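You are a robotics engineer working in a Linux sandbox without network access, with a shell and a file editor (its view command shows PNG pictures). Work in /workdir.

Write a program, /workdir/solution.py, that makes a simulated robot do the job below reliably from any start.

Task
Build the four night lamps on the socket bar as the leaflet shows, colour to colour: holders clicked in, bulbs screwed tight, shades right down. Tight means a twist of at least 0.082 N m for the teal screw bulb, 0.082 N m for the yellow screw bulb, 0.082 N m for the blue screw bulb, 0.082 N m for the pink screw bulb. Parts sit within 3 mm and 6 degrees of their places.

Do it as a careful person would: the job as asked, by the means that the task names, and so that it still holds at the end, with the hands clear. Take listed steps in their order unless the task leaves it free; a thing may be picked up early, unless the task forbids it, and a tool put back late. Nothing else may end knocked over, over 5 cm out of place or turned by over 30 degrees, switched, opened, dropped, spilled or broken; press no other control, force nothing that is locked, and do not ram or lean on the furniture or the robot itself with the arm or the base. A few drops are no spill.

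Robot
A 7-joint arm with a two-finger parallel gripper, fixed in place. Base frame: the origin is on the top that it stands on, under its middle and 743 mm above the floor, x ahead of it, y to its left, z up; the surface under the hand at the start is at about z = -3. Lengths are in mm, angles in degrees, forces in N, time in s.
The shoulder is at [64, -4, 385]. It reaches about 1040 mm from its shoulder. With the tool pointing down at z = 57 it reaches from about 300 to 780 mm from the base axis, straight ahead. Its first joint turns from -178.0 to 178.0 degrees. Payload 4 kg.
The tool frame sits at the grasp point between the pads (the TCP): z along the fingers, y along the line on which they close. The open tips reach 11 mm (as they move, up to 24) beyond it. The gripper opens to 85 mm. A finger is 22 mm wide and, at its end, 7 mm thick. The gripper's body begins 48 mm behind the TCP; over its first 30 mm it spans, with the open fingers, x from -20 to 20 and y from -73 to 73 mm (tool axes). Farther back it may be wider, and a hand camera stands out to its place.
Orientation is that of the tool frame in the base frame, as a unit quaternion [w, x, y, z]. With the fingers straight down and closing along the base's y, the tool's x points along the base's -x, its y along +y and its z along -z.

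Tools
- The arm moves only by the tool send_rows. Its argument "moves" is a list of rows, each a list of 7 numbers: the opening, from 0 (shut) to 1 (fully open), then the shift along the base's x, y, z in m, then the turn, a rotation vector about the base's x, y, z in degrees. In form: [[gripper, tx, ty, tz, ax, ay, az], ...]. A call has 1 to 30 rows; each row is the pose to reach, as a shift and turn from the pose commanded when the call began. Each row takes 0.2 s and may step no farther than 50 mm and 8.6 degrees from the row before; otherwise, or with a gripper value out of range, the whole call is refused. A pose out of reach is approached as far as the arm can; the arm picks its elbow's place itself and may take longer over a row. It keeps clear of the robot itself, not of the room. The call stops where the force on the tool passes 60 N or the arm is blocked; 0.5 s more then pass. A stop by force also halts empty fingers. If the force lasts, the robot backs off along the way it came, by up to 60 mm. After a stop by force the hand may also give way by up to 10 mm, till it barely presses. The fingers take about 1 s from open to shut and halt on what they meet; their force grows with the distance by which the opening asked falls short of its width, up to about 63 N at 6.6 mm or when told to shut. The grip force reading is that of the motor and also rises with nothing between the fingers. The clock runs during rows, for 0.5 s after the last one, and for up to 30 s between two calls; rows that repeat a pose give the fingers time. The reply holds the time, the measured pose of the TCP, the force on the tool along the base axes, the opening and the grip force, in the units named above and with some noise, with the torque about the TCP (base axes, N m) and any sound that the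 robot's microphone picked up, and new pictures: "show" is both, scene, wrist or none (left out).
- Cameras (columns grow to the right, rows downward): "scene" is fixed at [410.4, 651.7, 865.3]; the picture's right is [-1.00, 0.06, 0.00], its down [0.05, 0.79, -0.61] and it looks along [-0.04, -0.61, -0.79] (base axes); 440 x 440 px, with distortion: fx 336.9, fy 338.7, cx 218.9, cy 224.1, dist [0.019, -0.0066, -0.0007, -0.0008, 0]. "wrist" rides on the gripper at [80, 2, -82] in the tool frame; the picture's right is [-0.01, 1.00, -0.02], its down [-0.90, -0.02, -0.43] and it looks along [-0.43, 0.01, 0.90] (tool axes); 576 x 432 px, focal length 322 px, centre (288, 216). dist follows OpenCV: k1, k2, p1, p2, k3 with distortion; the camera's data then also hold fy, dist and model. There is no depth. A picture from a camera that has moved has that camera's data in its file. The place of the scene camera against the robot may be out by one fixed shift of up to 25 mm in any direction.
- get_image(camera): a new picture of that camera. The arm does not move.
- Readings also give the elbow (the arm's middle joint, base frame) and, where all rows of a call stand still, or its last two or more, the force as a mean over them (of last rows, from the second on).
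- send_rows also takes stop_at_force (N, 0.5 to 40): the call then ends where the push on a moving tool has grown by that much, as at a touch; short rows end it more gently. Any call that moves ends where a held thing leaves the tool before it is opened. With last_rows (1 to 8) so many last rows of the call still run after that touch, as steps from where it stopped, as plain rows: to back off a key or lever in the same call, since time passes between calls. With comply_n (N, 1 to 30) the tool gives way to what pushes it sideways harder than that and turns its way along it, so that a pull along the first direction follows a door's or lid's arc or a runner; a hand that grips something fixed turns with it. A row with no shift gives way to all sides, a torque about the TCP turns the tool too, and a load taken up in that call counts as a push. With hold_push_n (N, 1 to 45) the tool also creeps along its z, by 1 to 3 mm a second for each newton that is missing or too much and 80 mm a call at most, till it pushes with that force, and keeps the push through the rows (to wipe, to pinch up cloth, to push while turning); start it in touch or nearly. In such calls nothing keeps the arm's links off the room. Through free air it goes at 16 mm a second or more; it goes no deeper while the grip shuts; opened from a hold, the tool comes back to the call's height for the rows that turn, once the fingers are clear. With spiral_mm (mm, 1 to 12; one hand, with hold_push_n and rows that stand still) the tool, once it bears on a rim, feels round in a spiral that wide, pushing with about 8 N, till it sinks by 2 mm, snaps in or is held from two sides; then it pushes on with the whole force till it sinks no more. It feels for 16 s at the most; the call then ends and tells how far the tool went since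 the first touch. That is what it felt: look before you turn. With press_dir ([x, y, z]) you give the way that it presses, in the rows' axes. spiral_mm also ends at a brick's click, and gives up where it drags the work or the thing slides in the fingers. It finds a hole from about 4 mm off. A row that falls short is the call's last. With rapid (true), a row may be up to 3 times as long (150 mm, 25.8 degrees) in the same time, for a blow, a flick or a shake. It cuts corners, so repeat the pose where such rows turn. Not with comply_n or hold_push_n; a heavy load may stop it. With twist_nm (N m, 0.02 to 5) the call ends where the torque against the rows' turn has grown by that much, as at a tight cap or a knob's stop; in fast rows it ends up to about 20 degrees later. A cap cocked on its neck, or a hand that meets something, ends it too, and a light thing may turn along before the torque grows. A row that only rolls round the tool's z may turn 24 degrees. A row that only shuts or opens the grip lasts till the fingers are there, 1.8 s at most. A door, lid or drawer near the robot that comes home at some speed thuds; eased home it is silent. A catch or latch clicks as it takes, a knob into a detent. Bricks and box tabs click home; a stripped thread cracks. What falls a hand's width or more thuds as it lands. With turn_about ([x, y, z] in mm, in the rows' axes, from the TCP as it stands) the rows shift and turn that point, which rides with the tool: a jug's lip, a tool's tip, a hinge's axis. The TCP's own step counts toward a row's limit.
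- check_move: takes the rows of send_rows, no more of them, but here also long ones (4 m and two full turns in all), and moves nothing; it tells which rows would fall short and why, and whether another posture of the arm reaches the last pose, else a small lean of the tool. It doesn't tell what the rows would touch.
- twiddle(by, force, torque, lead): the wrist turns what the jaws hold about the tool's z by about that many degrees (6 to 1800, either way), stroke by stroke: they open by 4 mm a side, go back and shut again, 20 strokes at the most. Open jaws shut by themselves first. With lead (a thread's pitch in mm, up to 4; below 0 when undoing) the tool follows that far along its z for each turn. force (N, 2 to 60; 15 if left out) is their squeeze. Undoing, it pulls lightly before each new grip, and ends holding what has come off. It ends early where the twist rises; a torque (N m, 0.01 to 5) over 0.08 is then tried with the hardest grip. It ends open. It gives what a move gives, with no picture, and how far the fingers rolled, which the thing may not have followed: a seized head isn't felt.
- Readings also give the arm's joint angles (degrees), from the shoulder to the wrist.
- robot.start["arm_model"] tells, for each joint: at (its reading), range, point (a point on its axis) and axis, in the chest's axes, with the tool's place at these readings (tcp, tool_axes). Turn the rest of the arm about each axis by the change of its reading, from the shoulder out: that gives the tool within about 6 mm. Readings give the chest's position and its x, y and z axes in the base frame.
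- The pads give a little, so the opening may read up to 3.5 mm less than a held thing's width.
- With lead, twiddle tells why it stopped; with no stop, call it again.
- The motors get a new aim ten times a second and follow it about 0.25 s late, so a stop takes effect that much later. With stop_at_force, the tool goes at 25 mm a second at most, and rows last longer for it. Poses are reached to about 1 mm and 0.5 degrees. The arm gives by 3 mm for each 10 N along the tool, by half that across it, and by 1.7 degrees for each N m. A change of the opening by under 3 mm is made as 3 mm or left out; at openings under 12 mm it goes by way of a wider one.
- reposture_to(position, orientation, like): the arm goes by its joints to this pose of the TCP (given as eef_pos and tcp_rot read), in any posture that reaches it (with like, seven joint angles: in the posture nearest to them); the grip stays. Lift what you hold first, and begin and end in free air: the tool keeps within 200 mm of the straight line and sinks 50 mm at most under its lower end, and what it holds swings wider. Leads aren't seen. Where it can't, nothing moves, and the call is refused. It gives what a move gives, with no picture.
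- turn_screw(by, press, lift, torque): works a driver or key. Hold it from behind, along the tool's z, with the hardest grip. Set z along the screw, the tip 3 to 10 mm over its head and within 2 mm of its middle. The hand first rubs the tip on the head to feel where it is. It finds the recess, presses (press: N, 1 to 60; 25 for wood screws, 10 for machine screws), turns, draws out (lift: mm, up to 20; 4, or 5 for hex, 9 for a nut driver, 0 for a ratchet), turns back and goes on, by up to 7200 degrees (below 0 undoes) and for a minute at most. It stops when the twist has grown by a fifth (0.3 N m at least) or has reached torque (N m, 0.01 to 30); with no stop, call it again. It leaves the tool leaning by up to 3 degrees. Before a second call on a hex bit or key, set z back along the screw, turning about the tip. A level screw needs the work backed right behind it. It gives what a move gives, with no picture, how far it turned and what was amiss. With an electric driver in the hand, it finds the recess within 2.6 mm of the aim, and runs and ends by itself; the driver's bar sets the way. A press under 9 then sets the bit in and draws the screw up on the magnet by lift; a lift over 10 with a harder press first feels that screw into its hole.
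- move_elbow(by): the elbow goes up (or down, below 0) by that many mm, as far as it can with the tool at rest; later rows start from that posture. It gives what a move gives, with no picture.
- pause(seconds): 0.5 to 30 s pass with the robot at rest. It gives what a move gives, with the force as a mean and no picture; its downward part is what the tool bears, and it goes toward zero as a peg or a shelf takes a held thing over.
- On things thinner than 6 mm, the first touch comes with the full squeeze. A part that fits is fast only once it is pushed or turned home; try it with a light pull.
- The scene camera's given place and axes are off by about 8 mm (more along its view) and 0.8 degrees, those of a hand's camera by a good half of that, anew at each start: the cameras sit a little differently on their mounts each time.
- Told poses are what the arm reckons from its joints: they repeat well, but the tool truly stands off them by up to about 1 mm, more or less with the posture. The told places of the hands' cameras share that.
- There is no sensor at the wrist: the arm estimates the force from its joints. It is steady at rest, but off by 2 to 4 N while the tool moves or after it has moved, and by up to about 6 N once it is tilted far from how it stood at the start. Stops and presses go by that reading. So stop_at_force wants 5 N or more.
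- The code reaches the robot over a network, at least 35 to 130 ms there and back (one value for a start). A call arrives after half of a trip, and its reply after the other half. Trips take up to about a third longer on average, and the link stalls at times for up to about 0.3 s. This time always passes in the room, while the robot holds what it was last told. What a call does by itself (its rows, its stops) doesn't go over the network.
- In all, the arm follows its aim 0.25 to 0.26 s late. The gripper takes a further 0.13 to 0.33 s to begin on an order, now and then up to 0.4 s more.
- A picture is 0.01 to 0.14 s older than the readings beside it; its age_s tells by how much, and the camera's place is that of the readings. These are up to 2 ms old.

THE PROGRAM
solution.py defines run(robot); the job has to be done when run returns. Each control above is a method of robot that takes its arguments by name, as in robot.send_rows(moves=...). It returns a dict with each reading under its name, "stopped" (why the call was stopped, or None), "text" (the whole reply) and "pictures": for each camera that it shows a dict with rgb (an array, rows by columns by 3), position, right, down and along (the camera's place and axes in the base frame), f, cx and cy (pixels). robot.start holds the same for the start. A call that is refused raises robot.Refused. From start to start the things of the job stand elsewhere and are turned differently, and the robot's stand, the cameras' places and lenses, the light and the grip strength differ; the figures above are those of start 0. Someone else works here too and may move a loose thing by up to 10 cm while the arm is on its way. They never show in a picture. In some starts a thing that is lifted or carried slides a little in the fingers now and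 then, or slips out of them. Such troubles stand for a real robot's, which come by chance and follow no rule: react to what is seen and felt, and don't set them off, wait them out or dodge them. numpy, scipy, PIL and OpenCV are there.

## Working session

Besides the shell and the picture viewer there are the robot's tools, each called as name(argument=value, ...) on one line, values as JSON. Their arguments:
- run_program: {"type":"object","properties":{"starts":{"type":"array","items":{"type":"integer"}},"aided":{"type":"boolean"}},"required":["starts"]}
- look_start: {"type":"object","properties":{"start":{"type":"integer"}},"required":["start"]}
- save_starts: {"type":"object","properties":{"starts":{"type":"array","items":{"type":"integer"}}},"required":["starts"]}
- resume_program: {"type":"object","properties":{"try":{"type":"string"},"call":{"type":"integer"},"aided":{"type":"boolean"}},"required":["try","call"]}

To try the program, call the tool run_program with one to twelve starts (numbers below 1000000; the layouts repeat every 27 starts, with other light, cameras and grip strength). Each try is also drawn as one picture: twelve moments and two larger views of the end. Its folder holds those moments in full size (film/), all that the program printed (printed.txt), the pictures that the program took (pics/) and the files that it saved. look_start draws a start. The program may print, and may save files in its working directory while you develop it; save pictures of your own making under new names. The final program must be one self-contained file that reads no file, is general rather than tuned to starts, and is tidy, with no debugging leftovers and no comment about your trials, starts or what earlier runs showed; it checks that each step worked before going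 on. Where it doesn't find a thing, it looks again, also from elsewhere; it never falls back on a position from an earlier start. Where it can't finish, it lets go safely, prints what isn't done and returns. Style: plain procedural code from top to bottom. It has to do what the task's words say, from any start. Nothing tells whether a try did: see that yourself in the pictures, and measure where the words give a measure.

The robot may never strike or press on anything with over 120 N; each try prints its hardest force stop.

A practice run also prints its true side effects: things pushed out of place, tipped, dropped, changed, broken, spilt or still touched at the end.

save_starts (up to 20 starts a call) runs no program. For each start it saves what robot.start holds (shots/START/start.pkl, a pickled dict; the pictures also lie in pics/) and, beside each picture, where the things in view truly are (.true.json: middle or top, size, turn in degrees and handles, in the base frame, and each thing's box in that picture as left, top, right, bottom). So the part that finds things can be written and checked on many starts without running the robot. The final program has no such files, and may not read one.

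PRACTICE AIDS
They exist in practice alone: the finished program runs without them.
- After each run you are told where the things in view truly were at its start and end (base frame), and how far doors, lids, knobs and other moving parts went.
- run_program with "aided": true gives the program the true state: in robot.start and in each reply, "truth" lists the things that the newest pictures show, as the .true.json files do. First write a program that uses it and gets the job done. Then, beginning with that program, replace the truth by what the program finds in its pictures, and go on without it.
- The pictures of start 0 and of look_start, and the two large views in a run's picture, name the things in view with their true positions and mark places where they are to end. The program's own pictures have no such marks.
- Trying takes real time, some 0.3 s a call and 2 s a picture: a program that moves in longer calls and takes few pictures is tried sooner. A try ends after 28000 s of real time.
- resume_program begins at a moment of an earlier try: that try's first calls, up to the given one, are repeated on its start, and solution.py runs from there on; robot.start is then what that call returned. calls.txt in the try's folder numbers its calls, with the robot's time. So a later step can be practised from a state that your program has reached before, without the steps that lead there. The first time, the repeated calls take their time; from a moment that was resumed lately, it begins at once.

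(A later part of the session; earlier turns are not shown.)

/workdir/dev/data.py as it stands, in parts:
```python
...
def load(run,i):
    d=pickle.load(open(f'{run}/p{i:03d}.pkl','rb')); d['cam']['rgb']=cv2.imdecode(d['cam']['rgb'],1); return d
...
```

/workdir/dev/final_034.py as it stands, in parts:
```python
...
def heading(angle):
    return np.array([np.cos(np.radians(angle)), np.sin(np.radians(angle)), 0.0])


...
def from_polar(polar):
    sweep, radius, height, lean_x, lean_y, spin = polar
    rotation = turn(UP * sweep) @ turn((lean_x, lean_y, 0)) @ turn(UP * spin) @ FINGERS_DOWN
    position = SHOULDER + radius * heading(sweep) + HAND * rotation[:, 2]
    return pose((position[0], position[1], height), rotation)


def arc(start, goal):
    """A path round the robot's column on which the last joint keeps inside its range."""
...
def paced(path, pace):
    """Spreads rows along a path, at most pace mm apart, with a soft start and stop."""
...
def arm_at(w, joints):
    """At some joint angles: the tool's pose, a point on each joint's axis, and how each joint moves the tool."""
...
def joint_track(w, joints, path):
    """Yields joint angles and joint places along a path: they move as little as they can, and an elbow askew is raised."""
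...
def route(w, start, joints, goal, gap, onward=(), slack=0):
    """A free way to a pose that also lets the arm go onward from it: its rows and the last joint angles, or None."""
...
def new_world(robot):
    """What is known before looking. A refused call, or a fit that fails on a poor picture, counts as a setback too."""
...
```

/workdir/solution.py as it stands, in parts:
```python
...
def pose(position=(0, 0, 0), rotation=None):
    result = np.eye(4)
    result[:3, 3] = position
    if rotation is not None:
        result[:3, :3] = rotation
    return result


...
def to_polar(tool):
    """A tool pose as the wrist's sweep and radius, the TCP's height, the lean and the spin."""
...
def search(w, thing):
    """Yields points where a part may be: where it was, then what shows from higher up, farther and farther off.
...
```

```bash
cd /workdir && cat src/30_space.py
```

```text
# ---------------------------------------------------------------- room for the arm

def fingertip(gap):
    """How far the fingertips reach beyond the TCP at an opening."""
    return np.sqrt(57.15 ** 2 - (gap / 2 - 5.2) ** 2) - 32.5


def pad_points(gap):
    """The fingers' ends as balls without a radius, in the tool frame."""
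    rim = [(x, 0) for x in (-11, -5.5, 0, 5.5, 11)] + [(x, z) for x in (-11, 11) for z in (6, 12, 19, 27, 37)]
    points = [(x, y, z) for x, z in rim for y in (0, 7.5)]
    points += [(x, y, z) for x in (-7, 7) for y, z in ((10, 6), (12.5, 12), (14.5, 19), (15, 27), (15, 35))]
    return np.array([(x, side * (gap / 2 + y), fingertip(gap) - z, 0.0) for x, y, z in points for side in (-1, 1)])


def hand_balls(w, gap):
    """The hand behind the pads as balls (x, y, z, radius) in the tool frame."""
    half, tip = gap / 2, fingertip(gap)
    inner = np.linspace((half + 7.6, tip - 44.5), (13.2, -77.5), 4)[:3]
    outer = np.linspace((half + 25.6, tip - 51), (55 + 7 * gap / WIDE, -63 - 24 * gap / WIDE), 3)
    balls = [(0, 0, -100, 38), (0, 0, -125, 42), (-43, 0, -115, 24), (-43, 0, -140, 24)]
    balls += [(0, 0, z, 48) for z in (-165, -200, -235, -270, -310)]
    balls += [(58, y, -158, 22) for y in (-30, 0, 30)]
    balls.append((*place(w["mount"], (0, 0, -22)), 27))
    for side in (-1, 1):
        balls += [(x, side * y, z, 8) for y, z in inner for x in (-12, 12)]
        balls += [(x, side * y, z, 8) for y, z in outer for x in (-7, 7)]
        balls.append((0, side * 22, -87, 26))
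    return np.array(balls, float)


def block(frame, low, high, is_round=False):
    """An obstacle: a box in a frame, or the cylinder along z that fills it."""
    low, high = np.asarray(low, float), np.asarray(high, float)
    return frame @ pose((low + high) / 2), (high - low) / 2, is_round


def blocks(w, thing, frame):
    return [block(frame, np.multiply(low, w["scale"]), np.multiply(high, w["scale"]), thing[0] in ("holder", "bulb"))
            for low, high in BOXES[thing[0]]]


def stand():
    """The robot's own foot, its column, and the pole beside it."""
    return [block(pose(), (-100, -135, -20), (135, 220, 115)), block(pose(), (5, -55, 0), (115, 55, 440), True),
            block(pose(), (-95, 140, 0), (-5, 230, 1200), True)]


def surroundings(w, without=()):
    """All obstacles, save the things named and the one in the fingers."""
    return w["fixtures"] + [obstacle for thing, frame in w["at"].items() if thing != w["held"] and thing not in without
                            for obstacle in blocks(w, thing, frame)]


def screened(points, eyes, obstacles):
    """Whether the lines of sight between points and eyes pass through an obstacle's box."""
    hit = np.zeros(np.broadcast_shapes(points.shape, eyes.shape)[:-1], bool)
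    for frame, half, _ in obstacles:
        start, way = (points - frame[:3, 3]) @ frame[:3, :3], (eyes - points) @ frame[:3, :3] + 1e-9
        a, b = (-half - start) / way, (half - start) / way
        hit |= np.maximum(np.minimum(a, b).max(axis=-1), 0) < np.minimum(np.maximum(a, b).min(axis=-1), 1)
    return hit


def room_at(points, obstacles, radii=0.0):
    """The distance of balls round points from the nearest obstacle, negative inside one and AMPLE at the most."""
    room, far = np.full(points.shape[:-1], AMPLE), AMPLE + np.max(radii)
    if not room.size:
        return room
    corners = cuboid(points.reshape(-1, 3).min(axis=0), points.reshape(-1, 3).max(axis=0))
    for frame, half, is_round in obstacles:
        bounds = (corners - frame[:3, 3]) @ frame[:3, :3]
        if np.any(bounds.min(axis=0) > half + far) or np.any(bounds.max(axis=0) < -half - far):
            continue
        local = np.abs((points - frame[:3, 3]) @ frame[:3, :3])
        z = local[..., 2] - half[2]
        if is_round:
            x, y = np.hypot(local[..., 0], local[..., 1]) - half[0], -1e3
        else:
            x, y = local[..., 0] - half[0], local[..., 1] - half[1]
        outside = np.sqrt(np.maximum(x, 0) ** 2 + np.maximum(y, 0) ** 2 + np.maximum(z, 0) ** 2)
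        room = np.minimum(room, outside + np.minimum(np.maximum(np.maximum(x, y), z), 0) - radii)
    return room


def room_for(poses, balls, obstacles):
    """For each pose, the least room that a set of balls riding on it has."""
    poses = np.asarray(poses).reshape(-1, 4, 4)
    centres = balls[:, :3] @ poses[:, :3, :3].transpose(0, 2, 1) + poses[:, None, :3, 3]
    return room_at(centres, obstacles, balls[:, 3]).min(axis=1)


def posture(tools):
    """For tool poses, with the elbow up: stretch, wrist bend, wrist twist, wrist and forearm direction."""
    tools = np.asarray(tools).reshape(-1, 4, 4)
    wrist = tools[:, :3, 3] - HAND * tools[:, :3, 2]
    span = wrist - SHOULDER
    stretch = np.linalg.norm(span, axis=1)
    outward = unit(span * (1, 1, 0))
    corner = np.clip((stretch ** 2 + FOREARM ** 2 - UPPER_ARM ** 2) / (2 * stretch * FOREARM), -1, 1)
    slope = (np.arcsin(span[:, 2] / stretch) - np.arccos(corner))[:, None]
    forearm = outward * np.cos(slope) + UP * np.sin(slope)
    back = UP * np.cos(slope) - outward * np.sin(slope)
    relative = np.stack([back, np.cross(forearm, back), forearm], axis=1) @ tools[:, :3, :3]
    bend = np.degrees(np.arccos(np.clip(relative[:, 2, 2], -1, 1)))
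    twist = np.degrees(np.arctan2(relative[:, 1, 0] - relative[:, 0, 1], relative[:, 0, 0] + relative[:, 1, 1]))
    return stretch, bend, twist, wrist, forearm


def strain(tools):
    """How awkward tool poses are for the arm: 0 when easy, infinite when out of reach."""
    stretch, bend, twist, wrist, _ = posture(tools)
    sweep = bearing((wrist - SHOULDER).T)
    radius = np.linalg.norm((wrist - SHOULDER)[:, :2], axis=1)
    cost = (np.abs(twist) / 100) ** 4 + np.maximum(0, stretch - 690) / 30 + np.maximum(0, 275 - stretch) / 25
    reached = ((stretch > NEAREST) & (stretch < FARTHEST) & (radius > 190) & (bend < 110)
               & (np.abs(twist) < 150) & (sweep > -140) & (sweep < 95))
    return np.where(reached, cost, np.inf)


def arm_room(w, tools, gap, obstacles):
    """For each tool pose, the room left for the hand's body and the forearm."""
    wrist, forearm = posture(tools)[3:]
    along = wrist[:, None] - forearm[:, None] * np.array([60.0, 120.0, 180.0])[:, None]
    return np.minimum(room_for(tools, hand_balls(w, gap), obstacles), room_at(along, obstacles, 55).min(axis=1))


def total_room(w, tools, gap, obstacles):
    """The room left for all that moves, with what the fingers hold."""
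    room = np.minimum(arm_room(w, tools, gap, obstacles), room_for(tools, pad_points(gap), obstacles))
    if w["held"]:
        room = np.minimum(room, room_for(np.asarray(tools) @ w["in_hand"], BALLS[w["held"][0]] * w["scale"], obstacles))
    return room


def to_polar(tool):
    """A tool pose as the wrist's sweep and radius, the TCP's height, the lean and the spin."""
    span = tool[:3, 3] - HAND * tool[:3, 2] - SHOULDER
    local = turn(-UP * bearing(span)) @ tool[:3, :3]
    lean = unit(np.cross(-UP, local[:, 2])) * angle_between(-UP, local[:, 2])
    spin = bearing(turn(-lean) @ local[:, 0])
    return np.array([bearing(span), np.hypot(span[0], span[1]), tool[2, 3], lean[0], lean[1], spin])


def from_polar(polar):
    sweep, radius, height, lean_x, lean_y, spin = polar
    rotation = turn(UP * sweep) @ turn((lean_x, lean_y, 0)) @ turn(UP * spin) @ FINGERS_DOWN
    position = SHOULDER + radius * heading(sweep) + HAND * rotation[:, 2]
    return pose((position[0], position[1], height), rotation)


def arc(start, goal):
    """A path round the robot's column on which the last joint keeps inside its range."""
    a, b = to_polar(start), to_polar(goal)
    for polar, twist in zip((a, b), posture([start, goal])[2]):
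        polar[5] = wrap(polar[5] + twist) - twist
    count = int(np.max(np.abs(b - a) / (3, 20, 20, 4, 4, 8))) + 2
    return [from_polar(polar) for polar in np.linspace(a, b, count)]


def line(start, goal):
    count = int(max(distance(start, goal) / 15, np.linalg.norm(turn_between(start, goal)) / 4)) + 2
    return [blend(start, goal, share) for share in np.linspace(0, 1, count)]


def paced(path, pace):
    """Spreads rows along a path, at most pace mm apart, with a soft start and stop."""
    steps = [max(distance(a, b) / pace, np.linalg.norm(turn_between(a, b)) / 8.0) for a, b in zip(path, path[1:])]
    marks = np.concatenate([[0], np.cumsum(steps)])
    if marks[-1] < 1e-3:
        return []
    speeds = np.ones(int(np.ceil(marks[-1] + 1.1)))
    speeds[0], speeds[-1] = 0.5, 0.4
    where = np.interp(np.cumsum(speeds) / speeds.sum() * marks[-1], marks, np.arange(len(path)))
    index = np.minimum(where.astype(int), len(path) - 2)
    return [blend(path[i], path[i + 1], at - i) for i, at in zip(index, where)]


def raised(tool, height, radius=None, lean=None):
    """The pose lifted to a height, with another lean and radius if given, as far as the arm allows it."""
    polar = to_polar(tool)
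    if height <= polar[2] and radius is None:
        return tool
    polar[2] = max(polar[2], height)
    if lean is not None:
        polar[3:5] = 0, lean
    rise = polar[2] - HAND * from_polar(polar)[2, 2] - SHOULDER[2]
    polar[1] = np.clip(radius or polar[1], np.sqrt(max((NEAREST + 1) ** 2 - rise ** 2, 0)),
                       np.sqrt((FARTHEST - 1) ** 2 - rise ** 2))
    return from_polar(polar)


def lowest_way(w, start, goal, gap, detour):
    """The lowest free way between two poses, as rows: up, in, across, out and down."""
    obstacles = surroundings(w)
    margins = np.minimum(total_room(w, [start, goal], gap, obstacles) - 2.5, 8)
    for height in np.arange(min(start[2, 3], goal[2, 3]), 480, 20):
        corners = [raised(start, height), raised(start, height, *detour[0]),
                   raised(goal, height, *detour[1]), raised(goal, height)]
        margin = 16 if height < 400 else 8
        if total_room(w, corners, gap, obstacles).min() > margin:
            up, down, across = line(start, corners[0]), line(corners[-1], goal), list(map(arc, corners, corners[1:]))
            if any(total_room(w, leg, gap, obstacles).min() < least for leg, least in zip((up, down), margins)):
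                break
            if total_room(w, sum(across, []), gap, obstacles).min() > margin:
                return [row for leg in (up, *across, down) for row in paced(leg, 28 if w["held"] else 42)] + [goal]
    return None


def arm_at(w, joints):
    """At some joint angles: the tool's pose, a point on each joint's axis, and how each joint moves the tool."""
    model, frame, points, axes = w["robot"].start["arm_model"], w["chest"], [], []
    for point, axis, change in zip(np.array(model["point"]), np.array(model["axis"]), joints - model["at"]):
        points.append(place(frame, point))
        axes.append(frame[:3, :3] @ axis)
        frame = frame @ turned_about(np.eye(4), point, axis * change)
    tool = frame @ pose(model["tcp"], np.transpose(model["tool_axes"]))
    return tool, np.array(points), np.hstack([np.cross(axes, tool[:3, 3] - points) / 1000, axes])


def swivel(joints):
    """How far the elbow leans to the side."""
    return np.degrees(np.arcsin(abs(np.prod(np.sin(np.radians(joints[1:3]))))))


def is_askew(joints, limit=ASKEW):
    """Whether the elbow wants raising; with a straight wrist that would only whirl the hand's joints."""
    return swivel(joints) > limit and abs(joints[5]) > 20


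def joint_track(w, joints, path):
    """Yields joint angles and joint places along a path: they move as little as they can, and an elbow askew is raised."""
    joints = np.array(joints, float)
    for goal in path:
        for _ in range(60 * int(is_askew(joints))):
            idle = 4 * np.linalg.svd(arm_at(w, joints)[2])[0][:, -1]
            joints = min(joints + idle, joints - idle, key=swivel)
            if swivel(joints) < 12:
                break
        for _ in range(6):
            tool, points, slopes = arm_at(w, joints)
            miss = np.append((goal - tool)[:3, 3] / 1000, np.radians(turn_between(tool, goal)))
            step = np.degrees(slopes @ np.linalg.solve(slopes.T @ slopes + 1e-4 * np.eye(6), miss))
            joints = joints + step * min(1, 5 / (np.abs(step[:6]).max() + 1e-9))
            if np.abs(step[:6]).max() < 5:
                break
        yield joints, points


def follow(w, joints, path, slack=0):
    """The joint angles along a path, or None if a joint or a link runs out of room."""
    track, points = map(np.array, zip(*joint_track(w, joints, path)))
    links = np.vstack([np.linspace(points[:, 2], points[:, 3], 4), np.linspace(points[:, 3], points[:, 5], 7)])
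    room = room_at(links, w["fixtures"], 48).min(axis=0)
    in_range = np.all(np.abs(track) < np.maximum(JOINT_LIMITS, np.abs(joints) + 2) + slack)
    return track if in_range and room.min() > min(8, room[0] - 3) - min(slack, 12) else None


def route(w, start, joints, goal, gap, onward=(), slack=0):
    """A free way to a pose that also lets the arm go onward from it: its rows and the last joint angles, or None."""
    best, least = None, np.inf
    for rank, detour in enumerate(DETOURS):
        if least < 1.5 + rank / 2:
            break
        rows = lowest_way(w, start, goal, gap, detour)
        track = follow(w, joints, [*rows, *onward], slack) if rows else None
        if track is not None:
            climb = max(row[2, 3] for row in rows) - max(start[2, 3], goal[2, 3])
            whirl = np.abs(np.diff(track[:, 4], prepend=joints[4])).max()
            cost = rank / 4 + max(climb, 0) / 80 + (track[-1, 4] / 90) ** 4 + max(whirl - 25, 0) / 12
            if cost < least:
                best, least = (rows, track[-1]), cost
    return best
```

```bash
cd /workdir && head -30 runs/035_start1024/log.txt | cut -c1-260; cat runs/034_start1024/printed.txt; head -12 runs/034_start1024/calls.txt | cut -c1-300; ls runs/035_start1024 | head; ls runs/035_start1024/film; ls shots | head -50
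```

```text
    . t2 n8  [141.6, 459.5, 306.2] e [ 0.6 -0.6  0.3] J [78, 26, -1, 90, 0, 62, 79] F [-2.0, 1.2, -1.0] T -0.01 g85.0 85.2 0.2   
    . t4 n20  [164.9, 447.7, 327.5] e [0. 0. 0.] J [81, 22, 5, 93, 0, 61, 54] F [1.1, 0.6, -1.3] T -0.02 g85.0 85.2 0.1  stopped in row 6: the arm was blocked (arm near the robot's  
  # [4|3|0|p0] foreseen [ 96.   7.  30. 102.   4.  58. -48.]
  # [4|3|0|p0] SETBACK the arm did not get there (stopped in row 6: the arm was blocked (arm near the robot's body))
    . t9 n22  [280.7, 329.8, 409.9] e [ 0.3  0.2 -0.1] J [82, 6, 20, 100, 7, 64, -90] F [-1.5, 1.3, -1.6] T -0.08 g85.0 85.2 0.0   
  # [9|6|0|p0] foreseen [ 98.   7.  39. 101.   5.  65. -88.]
    . t11 n7  [410.5, 218.8, 409.7] e [-0.5 -0.8 -0.3] J [69, 6, 34, 101, 5, 60, -68] F [-0.8, 1.3, -1.5] T -0.11 g85.0 85.2 0.0   
    . t13 n9  [392.1, 290.4, 409.7] e [-0.5  0.4 -0.3] J [66, 6, 24, 101, 1, 54, -23] F [0.2, -0.1, -0.9] T 0.09 g85.0 85.2 0.0   
    . t16 n11  [183.2, 426.3, 410.3] e [-0.9 -0.1  0.3] J [75, 6, 3, 101, -3, 54, 17] F [1.4, 0.6, -0.9] T 0.02 g85.0 85.2 0.1   
    . t18 n6  [322.5, 353.3, 409.5] e [ 0.9  0.2 -0.5] J [63, 6, 16, 101, -9, 55, 36] F [-0.1, 0.8, -1.3] T -0.05 g85.0 85.2 0.0   
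    . t20 n7  [434.9, 228.4, 409.8] e [ 0.1 -1.  -0.2] J [49, 6, 25, 101, -10, 56, 37] F [0.3, 0.9, -0.9] T -0.03 g85.0 85.2 0.1   
    . t22 n7  [493.4, 71.9, 409.9] e [-0.  -0.4 -0.1] J [35, 7, 33, 102, -12, 56, 38] F [-1.0, 1.1, -1.7] T 0.03 g85.0 85.2 0.1   
    . t24 n7  [488.3, -95.3, 410.5] e [-0.7  0.   0.5] J [23, 7, 46, 102, -14, 57, 41] F [0.4, 2.1, -1.7] T -0.16 g85.0 85.2 0.1   
    . t26 n7  [421.9, -249.1, 409.9] e [-0.1 -0.  -0.1] J [11, 9, 57, 102, -17, 57, 44] F [-0.2, 1.5, -1.8] T -0.03 g85.0 85.2 0.0   
    . t28 n7  [302.1, -366.5, 410.1] e [-0.2  0.1  0.1] J [-5, 10, 64, 102, -19, 58, 46] F [-0.2, 1.4, -1.9] T -0.01 g85.0 85.2 0.2   
    . t30 n7  [146.9, -430.5, 410.2] e [-0.5  0.1  0.2] J [-22, 12, 73, 102, -24, 59, 51] F [0.1, 0.7, -2.2] T -0.1 g85.0 85.2 0.1   
  # [30|27|2|p11] rack [(0.35, [250.0, -55.0, -8.0]), (0.34, [250.0, -55.0, -8.0]), (0.53, [135.0, 577.0, -8.0]), (0.59, [135.0, 577.0, -8.0])]
  # [30|29|2|p11] leaflet 445 [314.98 339.57  -7.72] -164.0 272.0
  # [30|29|3|p11] candidates ('shade', 0) [(0.8, [330.0, -12.0, 35.0]), (0.79, [329.0, -12.0, 35.0])]
  # [30|30|3|p11] candidates ('holder', 0) [(0.64, [109.0, 529.0, 38.0]), (0.36, [146.0, 730.0, 23.0])]
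  # [30|30|3|p11] candidates ('bulb', 0) [(0.77, [144.0, 730.0, 7.0])]
  # [30|31|3|p11] candidates ('shade', 0) [(0.8, [330.0, -12.0, 35.0]), (0.79, [329.0, -12.0, 35.0])]
  # [30|31|4|p11] candidates ('bulb', 0) [(0.44, [110.0, 522.0, 45.0]), (0.77, [144.0, 730.0, 7.0])]
  # [30|32|4|p11] candidates ('holder', 0) [(0.64, [109.0, 529.0, 38.0])]
  # [30|32|4|p11] parts 0 [2.2, 2.2]
  # [30|33|4|p11] candidates ('shade', 1) [(0.6, [199.0, -30.0, 36.0]), (0.51, [199.0, -31.0, 35.0]), (0.24, [205.0, -20.0, 36.0])]
  # [30|33|5|p11] candidates ('holder', 1) [(0.51, [305.0, 546.0, 14.0]), (0.32, [24.0, 604.0, 35.0])]
  # [30|34|5|p11] candidates ('bulb', 1) [(0.84, [31.0, 605.0, 41.0]), (0.01, [562.0, 267.0, 16.0]), (0.08, [584.0, 182.0, 17.0])]
  # [30|35|6|p11] candidates ('shade', 1) [(0.6, [199.0, -30.0, 36.0]), (0.51, [199.0, -31.0, 35.0]), (0.24, [205.0, -20.0, 36.0])]
  # [30|36|6|p11] candidates ('bulb', 1) [(0.38, [304.0, 548.0, 18.0]), (0.84, [31.0, 605.0, 41.0]), (0.01, [562.0, 267.0, 16.0]), (0.08, [584.0, 182.0, 17.0])]
looking round: the arm did not get there (stopped in row 6: the arm was blocked (arm near the robot's body))
looking round: the arm did not get there (stopped in row 7: the arm was blocked (arm near the robot's body))
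yellow holder: there is no way to grip it just now
All four lamps are built.
1 2.1 s send_rows
2 3.8 s send_rows
3 5.6 s send_rows
4 8.2 s send_rows
5 8.2 s get_image
6 10.2 s send_rows
7 10.2 s get_image
8 12.6 s send_rows
9 12.6 s get_image
10 15.4 s send_rows
11 15.5 s get_image
12 17.2 s send_rows
calls.txt
film
film.png
log.txt
p001.pkl
p002.pkl
p003.pkl
p004.pkl
p005.pkl
p006.pkl
00_0s.png
01_66s.png
02_115s.png
03_194s.png
04_274s.png
05_431s.png
06_593s.png
07_854s.png
08_1005s.png
09_1247s.png
10_1459s.png
11_1704s.png
0
1
10
106
11
12
13
14
15
16
17
18
19
2
20
21
22
23
24
25
26
3
4
5
52
6
7
79
8
9
```

```bash
cd /workdir && python3 - <<'E'
import pickle,glob,numpy as np
exec(open('solution.py').read())
for s in sorted(glob.glob('shots/*'),key=lambda p:int(p.split('/')[1])):
    d=pickle.load(open(s+'/start.pkl','rb'))
    q=d['tcp_rot']
    t=pose(d['eef_pos'],Rotation.from_quat([q[1],q[2],q[3],q[0]]).as_matrix())
    print(s,np.round(d['joint angles']).astype(int).tolist(),to_polar(t).round().astype(int).tolist())
E
for r in runs/*_start25 runs/*_start52 runs/*_start79 runs/*_start106; do [ -f $r/log.txt ] && echo $r && head -4 $r/log.txt | cut -c1-200; done; grep -l "near the robot" runs/*/printed.txt
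```

```text
shots/0 [47, 15, -5, 100, 1, 66, 128] [51, 391, 354, 0, 0, 129]
shots/1 [81, 28, -10, 96, 5, 57, 88] [88, 453, 276, 0, 0, 92]
shots/2 [54, 15, -5, 100, 1, 65, 120] [58, 390, 351, 0, 0, 122]
shots/3 [46, 29, 0, 80, 0, 71, 134] [46, 499, 343, 0, 0, 134]
shots/4 [79, 20, -4, 93, 1, 67, 97] [82, 431, 351, 0, 0, 98]
shots/5 [15, 22, -24, 106, 11, 54, 136] [33, 397, 280, 0, 0, 147]
shots/6 [-2, 19, -41, 102, 14, 64, 137] [29, 384, 341, 0, 0, 150]
shots/7 [53, 29, 5, 80, -3, 71, 132] [50, 503, 342, 0, 0, 130]
shots/8 [46, 39, -7, 82, 5, 60, 125] [51, 532, 248, 0, 0, 129]
shots/9 [84, 38, 0, 80, 0, 62, 97] [84, 534, 259, 0, 0, 96]
shots/10 [19, 26, -20, 103, 11, 53, 136] [34, 422, 268, 0, 0, 146]
shots/11 [44, 36, -8, 80, 5, 64, 127] [49, 525, 281, 0, 0, 131]
shots/12 [60, 30, -7, 81, 4, 69, 113] [64, 501, 327, 0, 0, 116]
shots/13 [20, 36, 45, 92, -28, 64, -148] [-8, 484, 272, 0, 0, -172]
shots/14 [-1, 33, -39, 84, 22, 70, 139] [22, 487, 326, 0, 0, 157]
shots/15 [-29, 44, -59, 90, 40, 69, 143] [4, 483, 271, 0, 0, 176]
shots/16 [-32, 46, -58, 90, 41, 67, 146] [1, 484, 258, 0, 0, 179]
shots/17 [15, 32, -25, 84, 14, 68, 137] [31, 491, 316, 0, 0, 149]
shots/18 [36, 30, -11, 82, 6, 68, 132] [43, 498, 324, 0, 0, 137]
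shots/19 [-12, 35, -48, 82, 26, 75, 142] [16, 485, 344, 0, 0, 164]
shots/20 [69, 30, -6, 89, 3, 61, 104] [73, 484, 289, 0, 0, 107]
shots/21 [-10, 32, -47, 85, 24, 73, 141] [19, 468, 346, 0, 0, 161]
shots/22 [39, 31, -8, 97, 6, 53, 130] [45, 462, 247, 0, 0, 135]
shots/23 [2, 37, -35, 93, 24, 58, 136] [23, 479, 247, 0, 0, 157]
shots/24 [33, 26, -10, 96, 6, 58, 134] [41, 449, 286, 0, 0, 139]
shots/25 [98, 30, -15, 91, 8, 61, 65] [108, 475, 289, 0, 0, 72]
shots/26 [-34, 41, -68, 92, 39, 74, 140] [5, 450, 312, 0, 0, 175]
shots/52 [98, 33, -32, 86, 18, 66, 47] [118, 485, 306, 0, 0, 62]
shots/79 [91, 28, -9, 97, 5, 56, 78] [98, 451, 273, 0, 0, 82]
shots/106 [103, 38, -30, 90, 22, 58, 41] [121, 495, 244, 0, 0, 59]
runs/011_start52
    . t1 n4  [-166.2, 428.7, 390.6] e [ 0.  -0.4  0.6] J [95, 29, -37, 76, 17, 79, 47] F [-0.8, -0.7, 1.3] g 85.2 0.1  
    . t7 n23  [244.5, 386.5, 410.2] e [ 0.1 -0.7  0.2] J [59, 7, -12, 100, 11, 58, -55] F [-4.3, 1.1, 2.4] g 85.2 0.1  
    . t9 n7  [389.6, 291.1, 409.9] e [ 0.6 -0.2 -0.1] J [42, 7, -3, 100, 6, 55, -33] F [-2.3, 0.1, 1.5] g 85.2 0.0  
    . t11 n9  [334.3, 349.8, 410.0] e [-0.5  0.9  0. ] J [39, 7, -11, 100, 0, 54, 14] F [-2.9, -0.2, 0.6] g 85.2 0.1  
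runs/015_start52
  # [0|1|1|p0] replanning False
  # [0|5|1|p0] SETBACK no free way up for the arm
  # [0|5|2|p0] replanning False
  # [0|7|2|p0] SETBACK no free way up for the arm
runs/017_start52
    . t3 n14  [144.0, 477.3, 306.2] e [ 0.3 -0.5  0.1] J [66, 30, -20, 86, 11, 64, 52] F [-3.0, 1.4, 2.8] T 0.2 g85.0 85.2 0.1   
    . t8 n18  [244.6, 387.7, 410.1] e [0.2 0.5 0.1] J [72, 6, 3, 100, 8, 58, -52] F [-2.7, 1.1, 1.5] T -0.01 g85.0 85.2 0.2   
    . t10 n7  [389.2, 291.4, 410.1] e [0.2 0.1 0.1] J [55, 6, 11, 101, 4, 55, -30] F [-2.6, 0.9, 1.1] T 0.08 g85.0 85.2 0.0   
    . t12 n9  [334.4, 349.2, 409.6] e [-0.4  0.3 -0.4] J [52, 7, 2, 101, -3, 54, 17] F [-0.6, 1.3, 2.3] T 0.15 g85.0 85.2 0.1   
runs/022_start52
    . t3 n14  [143.9, 477.5, 306.6] e [ 0.2 -0.3  0.5] J [66, 30, -20, 86, 11, 64, 52] F [-1.7, 1.5, 1.6] T 0.22 g85.0 85.2 0.1   
    . t8 n18  [244.7, 387.6, 409.9] e [ 0.3  0.4 -0.1] J [72, 6, 3, 100, 8, 58, -52] F [-1.7, 1.0, 1.4] T 0.01 g85.0 85.2 0.2   
    . t10 n7  [388.8, 291.1, 410.3] e [-0.2 -0.2  0.3] J [54, 6, 11, 101, 3, 55, -30] F [-3.5, 1.3, 1.5] T 0.05 g85.0 85.2 0.0   
    . t12 n9  [334.9, 349.1, 409.9] e [ 0.1  0.2 -0.1] J [52, 7, 2, 101, -3, 54, 17] F [0.4, 0.4, 1.2] T 0.15 g85.0 85.2 0.1   
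runs/017_start106
    . t4 n16  [146.8, 487.8, 243.7] e [ 0.9 -0.4  0.1] J [67, 36, -19, 89, 13, 56, 47] F [1.0, 1.8, 0.7] T -0.05 g85.0 85.2 0.0   
    . t8 n18  [244.4, 387.1, 410.5] e [ 0.  -0.1  0.5] J [74, 6, 5, 100, 7, 58, -52] F [0.3, 1.9, -0.7] T -0.05 g85.0 85.2 0.1   
    . t10 n7  [389.2, 291.1, 409.7] e [ 0.2 -0.2 -0.3] J [56, 6, 13, 101, 3, 55, -29] F [0.2, 1.1, -1.1] T -0.1 g85.0 85.2 0.1   
    . t13 n9  [334.5, 349.5, 410.1] e [-0.3  0.6  0.1] J [53, 7, 4, 101, -3, 54, 17] F [2.2, 1.0, -1.6] T 0.03 g85.0 85.2 0.2   
runs/034_start1024/printed.txt
runs/035_start1024/printed.txt
```

```bash
cd /workdir && for s in 1 4 9 20; do for r in $(ls -d runs/*_start* | awk -F_start -v s=$s '$2%27==s' | tail -4); do [ -f $r/log.txt ] && echo $r && head -3 $r/log.txt | cut -c1-160; done; done; grep -n "JOINT_LIMITS\|^DETOURS" src/10_base.py src/15_things.py; python3 - <<'E'
import pickle,glob,numpy as np,re
exec(open('/workdir/solution.py').read())
J=[]
for f in glob.glob('runs/0[23]*/log.txt'):
    for l in open(f):
        m=re.search(r' J \[([^\]]*)\]',l)
        if m: J.append([float(x) for x in m.group(1).split(',')]+['blocked' in l])
J=np.array(J); print(len(J))
print(J[J[:,7]>0])
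for j2 in range(-10,70,8):
    row=[]
    for j3 in range(-60,61,15):
        k=(abs(J[:,1]-j2)<=4)&(abs(J[:,2]-j3)<=7.5)
        row.append('%4d'%J[k,0].max() if k.any() else '   .')
    print('%3d'%j2,*row)
E
```

```text
runs/014_start55
    . t5 n23  [244.7, 386.6, 410.3] e [ 0.3 -0.6  0.3] J [63, 7, -7, 100, 10, 58, -54] F [-0.4, -1.9, -0.3] T -0.07 g85.0 85.2 0.0   
    . t7 n7  [389.3, 291.8, 409.9] e [ 0.3  0.5 -0.1] J [46, 7, 1, 100, 5, 55, -32] F [-2.2, -1.1, -0.3] T -0.09 g85.0 85.2 0.0   
    . t10 n9  [334.6, 348.7, 410.3] e [-0.2 -0.2  0.3] J [43, 7, -7, 101, -1, 54, 15] F [-0.4, -0.7, 0.4] T -0.14 g85.0 85.2 0.1   
runs/014_start31
    . t5 n23  [243.9, 387.2, 410.4] e [-0.5  0.   0.4] J [55, 7, -16, 100, 12, 58, -56] F [1.6, -2.2, -0.9] T 0.19 g85.0 85.1 0.1   
    . t7 n7  [389.2, 291.7, 409.7] e [ 0.2  0.4 -0.3] J [38, 7, -7, 100, 6, 55, -33] F [-1.2, 2.5, 0.0] T -0.27 g85.0 85.1 0.1   
    . t10 n9  [335.0, 348.9, 410.1] e [0.2 0.  0.1] J [35, 7, -16, 100, 0, 54, 13] F [-0.6, -0.9, 0.8] T -0.06 g85.0 85.1 0.2   
runs/017_start58
    . t5 n23  [244.4, 387.6, 409.7] e [ 0.   0.4 -0.3] J [65, 7, -4, 100, 9, 58, -54] F [0.3, -0.1, 1.2] T 0.09 g85.0 85.2 0.0   
    . t7 n7  [388.7, 291.3, 410.2] e [-0.3 -0.   0.2] J [48, 6, 4, 101, 5, 55, -31] F [-1.1, 0.0, 2.2] T 0.01 g85.0 85.2 0.0   
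    . t10 n9  [334.6, 349.3, 409.9] e [-0.2  0.4 -0.1] J [45, 7, -4, 100, -2, 54, 15] F [1.4, -0.5, 1.9] T 0.1 g85.0 85.2 0.0   
runs/033_start2002
    . t5 n23  [244.2, 387.1, 410.6] e [-0.2 -0.1  0.6] J [86, 6, 18, 101, 5, 57, -50] F [-0.1, -0.4, -1.1] T -0.03 g85.0 85.3 0.1   
    . t7 n7  [389.2, 291.2, 409.8] e [ 0.2 -0.1 -0.2] J [72, 7, 31, 101, 0, 55, -26] F [1.1, 0.5, -0.7] T 0.02 g85.0 85.3 0.0   
    . t10 n9  [334.0, 349.2, 409.8] e [-0.8  0.3 -0.2] J [68, 6, 21, 101, -6, 54, 20] F [-0.3, 0.0, 0.1] T 0.05 g85.0 85.3 0.0   
runs/012_start36
    . t5 n23  [244.0, 387.0, 409.9] e [-0.4 -0.2 -0.1] J [60, 7, -10, 100, 10, 58, -55] F [-0.1, 0.8, 1.1] T 0.02 g85.0 85.2 0.1  
    . t7 n7  [388.6, 291.3, 409.4] e [-0.4 -0.  -0.6] J [43, 7, -1, 101, 6, 55, -32] F [-0.2, -0.4, 1.6] T 0.07 g85.0 85.2 0.0  
    . t10 n9  [335.2, 349.1, 410.2] e [0.4 0.2 0.2] J [40, 7, -10, 100, -1, 54, 14] F [1.1, -0.7, 0.2] T 0.15 g85.0 85.2 0.0  
runs/017_start63
    . t5 n23  [244.7, 386.9, 410.0] e [ 0.3 -0.3  0. ] J [48, 8, -24, 100, 13, 58, -57] F [2.1, -1.4, -1.8] T -0.03 g85.0 85.2 0.2   
    . t7 n7  [389.2, 291.8, 409.8] e [ 0.2  0.5 -0.2] J [31, 7, -15, 100, 8, 55, -35] F [-0.5, 0.9, -1.1] T -0.32 g85.0 85.2 0.0   
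    . t10 n9  [334.5, 348.9, 409.8] e [-0.3  0.  -0.2] J [28, 8, -24, 100, 1, 54, 12] F [1.0, -0.8, -0.7] T -0.03 g85.0 85.2 0.0   
runs/033_start2007
    . t5 n23  [244.4, 387.3, 410.3] e [0.  0.1 0.3] J [75, 6, 6, 100, 7, 58, -52] F [2.1, 0.2, -0.9] T 0.01 g85.0 85.2 0.0   
    . t7 n7  [389.4, 290.7, 409.8] e [ 0.4 -0.6 -0.2] J [62, 6, 19, 101, 2, 55, -28] F [-1.9, 0.2, 0.7] T -0.04 g85.0 85.2 0.2   
    . t10 n9  [334.5, 349.4, 409.7] e [-0.3  0.5 -0.3] J [59, 6, 10, 101, -4, 54, 17] F [2.1, 0.8, 1.2] T 0.04 g85.0 85.2 0.1   
runs/014_start47
    . t5 n23  [244.2, 386.8, 409.9] e [-0.2 -0.4 -0.1] J [73, 6, 3, 101, 8, 57, -53] F [0.4, -1.9, -1.0] T 0.14 g85.0 85.2 0.2   
    . t7 n7  [389.7, 291.7, 409.8] e [ 0.7  0.4 -0.2] J [60, 6, 17, 101, 2, 55, -28] F [-2.2, -0.1, 0.5] T 0.24 g85.0 85.2 0.1   
    . t10 n9  [335.1, 349.4, 409.7] e [ 0.3  0.5 -0.3] J [57, 7, 8, 101, -4, 54, 18] F [0.9, -0.4, -0.4] T 0.14 g85.0 85.2 0.0   
runs/022_start74
    . t5 n23  [243.3, 387.3, 409.8] e [-1.1  0.1 -0.2] J [83, 6, 14, 101, 6, 57, -51] F [0.6, 1.2, -0.1] T -0.05 g85.0 85.2 0.0   
  # [5|3|0|p0] foreseen [ 91.   7.  24. 101.   5.  58. -50.]
    . t7 n7  [389.2, 291.2, 409.9] e [ 0.2 -0.1 -0.1] J [64, 6, 22, 101, 1, 55, -28] F [0.4, 1.5, 0.2] T 0.03 g85.0 85.2 0.0   
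src/10_base.py:39:JOINT_LIMITS = np.array([160, 105, 100, 147, 160, 113, 162])
src/10_base.py:43:DETOURS = [((radius, None),) * 2 for radius in (None, 470, 380, 320)] + list(
22944
[[81. 22.  5. 93.  0. 61. 54.  1.]]
-10    .    .    .    .    .    .    .    .    .
 -2    .    .    .    .    .    .    .    .    .
  6    .   41   57   68   77   86   72   59   15
 14   32   41   22   36   51   50   30   84   35
 22  -14   27   40   72   90   76   82   84   18
 30   42   66   60   77   80   84   75   72   35
 38   42   64   69   80   94   97   97   79   73
 46   15   24   68   86   96   97  101   94    .
 54   15   56   82   87   99   96   97   98    .
 62  -69   56   72   90   96  101   96   93    .
```

View /workdir/runs/035_start1024/film/00_0s.png

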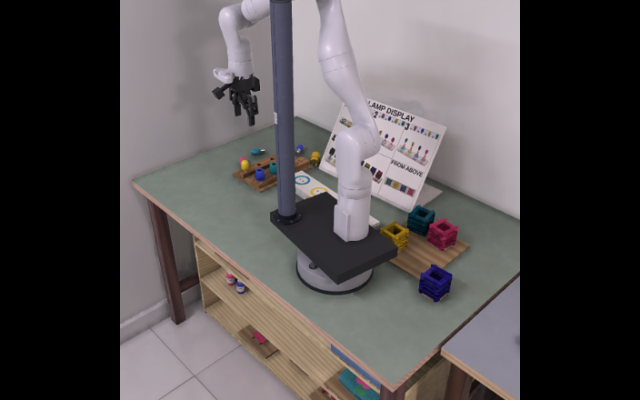

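```bash
cd /workdir && python3 - <<'E'
import pickle,glob,numpy as np,re
for f in glob.glob('runs/0[23]*/log.txt'):
    for l in open(f):
        m=re.search(r' J \[([^\]]*)\]',l)
        if m:
            j=[float(x) for x in m.group(1).split(',')]
            if j[0]>76 and 12<j[1]<30: print(f,l[:110].strip())
for s in sorted(glob.glob('shots/*'),key=lambda p:int(p.split('/')[1])):
    d=pickle.load(open(s+'/start.pkl','rb'))
    print(s,np.round(d['pictures']['scene']['position']),end='; ')
E
grep -rh "robot's\|blocked" runs/*/printed.txt | cut -c1-200 | sort | uniq -c | sort -rn | head
```

```text
runs/035_start1024/log.txt . t2 n8  [141.6, 459.5, 306.2] e [ 0.6 -0.6  0.3] J [78, 26, -1, 90, 0, 62, 79] F [-2.0, 1.2, -1.0] T -0.0
runs/035_start1024/log.txt . t4 n20  [164.9, 447.7, 327.5] e [0. 0. 0.] J [81, 22, 5, 93, 0, 61, 54] F [1.1, 0.6, -1.3] T -0.02 g85.0
runs/028_start1013/log.txt . t477 n17  [403.3, 392.6, 330.0] e [ 0.4  0.4 -0.2] J [84, 17, 44, 130, 49, -17, -49] F [-0.4, -1.3, 0.9]
runs/028_start1013/log.txt . t2619 n8  [97.0, 455.0, 232.2] e [-0.2 -0.2  0.2] J [90, 25, 0, 112, 13, 30, -41] F [-2.4, -1.6, -0.5] T
runs/028_start1013/log.txt . t2907 n7  [277.9, 291.1, 232.2] e [0.1 0.2 0.2] J [82, 19, 23, 124, 9, 30, -68] F [-0.8, -1.4, -0.4] T -
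runs/026_start1013/log.txt . t102 n11  [368.0, 414.4, 307.9] e [-0.   0.2 -0.7] J [84, 20, 40, 132, 43, -23, 44] F [-0.5, -0.5, 0.1]
shots/0 [410. 652. 865.]; shots/1 [ -973. -1182.  1556.]; shots/2 [-589. -342. 1070.]; shots/3 [-958. -151.  569.]; shots/4 [ 108.  674. 1396.]; shots/5 [  30.  294. 1080.]; shots/6 [-179. -349.  978.]; shots/7 [-418.  688.  746.]; shots/8 [-117.  690.  903.]; shots/9 [-779. -476. 1411.]; shots/10 [-1454.  -604.  1553.]; shots/11 [-1628.  -752.   683.]; shots/12 [-1265.  -948.  1527.]; shots/13 [ -10.    2. 1122.]; shots/14 [-62. 688. 911.]; shots/15 [ 210.  464. 1377.]; shots/16 [-556.  -97. 1206.]; shots/17 [175. 653. 937.]; shots/18 [ 58. 491. 685.]; shots/19 [-1115.  -314.  1089.]; shots/20 [  -67. -1005.   914.]; shots/21 [-969.   86. 1457.]; shots/22 [ -64.  208. 1164.]; shots/23 [-1520.  -877.   912.]; shots/24 [-124.  658.  956.]; shots/25 [-306. -384.  807.]; shots/26 [-428. -406.  625.]; shots/52 [-140. -708. 1080.]; shots/79 [-312. -372.  810.]; shots/106 [-358.  638.  951.];       2 looking round: the arm did not get there (stopped in row 6: the arm was blocked (arm near the robot's body))
      1 out of reach, approached as far as the arm can: row 10 (row 10: the arm would meet the robot's body; short by 24.0 mm and 0.0 degrees)
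      1 looking round: the arm did not get there (stopped in row 7: the arm was blocked (arm near the robot's body))
```

```bash
cd /workdir && python3 - <<'E'
import pickle,glob,numpy as np,re,types
exec(open('/workdir/dev/final_034.py').read())
for s,j in [(25,None),(52,None),(79,None),(106,None),(1,None),(4,None),(9,None),(20,None),(12,None),(25,[78,26,-1,90,0,62,79]),(25,[85,26,8,90,0,62,79])]:
    d=pickle.load(open('shots/%d/start.pkl'%s,'rb'))
    r=types.SimpleNamespace(start=d,Refused=KeyError)
    w=new_world(r)
    if j: w['joints']=np.array(j,float); w['aim']=arm_at(w,w['joints'])[0]
    out=[]
    for to in (80,60,45):
      for order in ([(70,-50),(45,-30),(50,15),(78,55)],[(45,-30),(70,-50),(50,15),(78,55)]):
        aim,J=w['aim'],np.array(w['joints'],float)
        sweep,*o=to_polar(aim)
        if sweep>to+(10 if to==80 else 0):
            p=paced(arc(aim,from_polar([to,*o])),25); J=list(joint_track(w,J,p))[-1][0]; aim=p[-1]
        top=[]
        for sweep,spin in order:
            lean=10*heading(spin)
            g=from_polar((sweep,350,410,lean[1],-8-lean[0],spin))
            f=route(w,aim,J,g,85)
            if not f: top.append(None); continue
            T=np.array([x[0] for x in joint_track(w,J,f[0])]); J=T[-1]; aim=g
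            top.append(T[np.argmax(T[:,0]),:3].round().astype(int).tolist())
        out.append(max([t for t in top if t]))
    print(s,np.round(w['joints'])[:3],out)
E
```

```text
25 [ 98.  30. -15.] [[91, 7, 24], [88, 7, 20], [90, 7, 23], [87, 7, 20], [90, 7, 23], [87, 7, 19]]
52 [ 98.  33. -32.] [[75, 7, 6], [71, 7, 1], [73, 7, 4], [70, 7, 0], [73, 7, 3], [69, 7, -1]]
79 [91. 28. -9.] [[96, 7, 30], [93, 7, 27], [95, 7, 29], [93, 7, 26], [95, 7, 29], [93, 7, 26]]
106 [103.  38. -30.] [[76, 7, 8], [72, 7, 2], [75, 7, 6], [70, 7, 1], [74, 7, 5], [70, 7, 0]]
1 [ 81.  28. -10.] [[94, 7, 27], [91, 7, 24], [93, 7, 26], [90, 7, 23], [92, 7, 26], [90, 7, 22]]
4 [79. 20. -4.] [[93, 7, 26], [91, 7, 24], [92, 7, 26], [91, 7, 24], [92, 7, 26], [91, 7, 24]]
9 [84. 38.  0.] [[108, 8, 44], [105, 7, 40], [108, 8, 44], [104, 7, 40], [108, 8, 44], [104, 7, 39]]
20 [69. 30. -6.] [[96, 7, 29], [93, 7, 26], [95, 7, 29], [92, 7, 25], [95, 7, 28], [92, 7, 25]]
12 [60. 30. -7.] [[91, 7, 25], [88, 7, 21], [91, 7, 24], [88, 7, 21], [91, 7, 24], [88, 7, 20]]
25 [78. 26. -1.] [[96, 7, 29], [93, 7, 26], [95, 7, 29], [93, 7, 26], [95, 7, 29], [93, 7, 26]]
25 [85. 26.  8.] [[104, 7, 39], [102, 7, 37], [104, 7, 40], [102, 7, 37], [105, 7, 40], [103, 7, 38]]
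```

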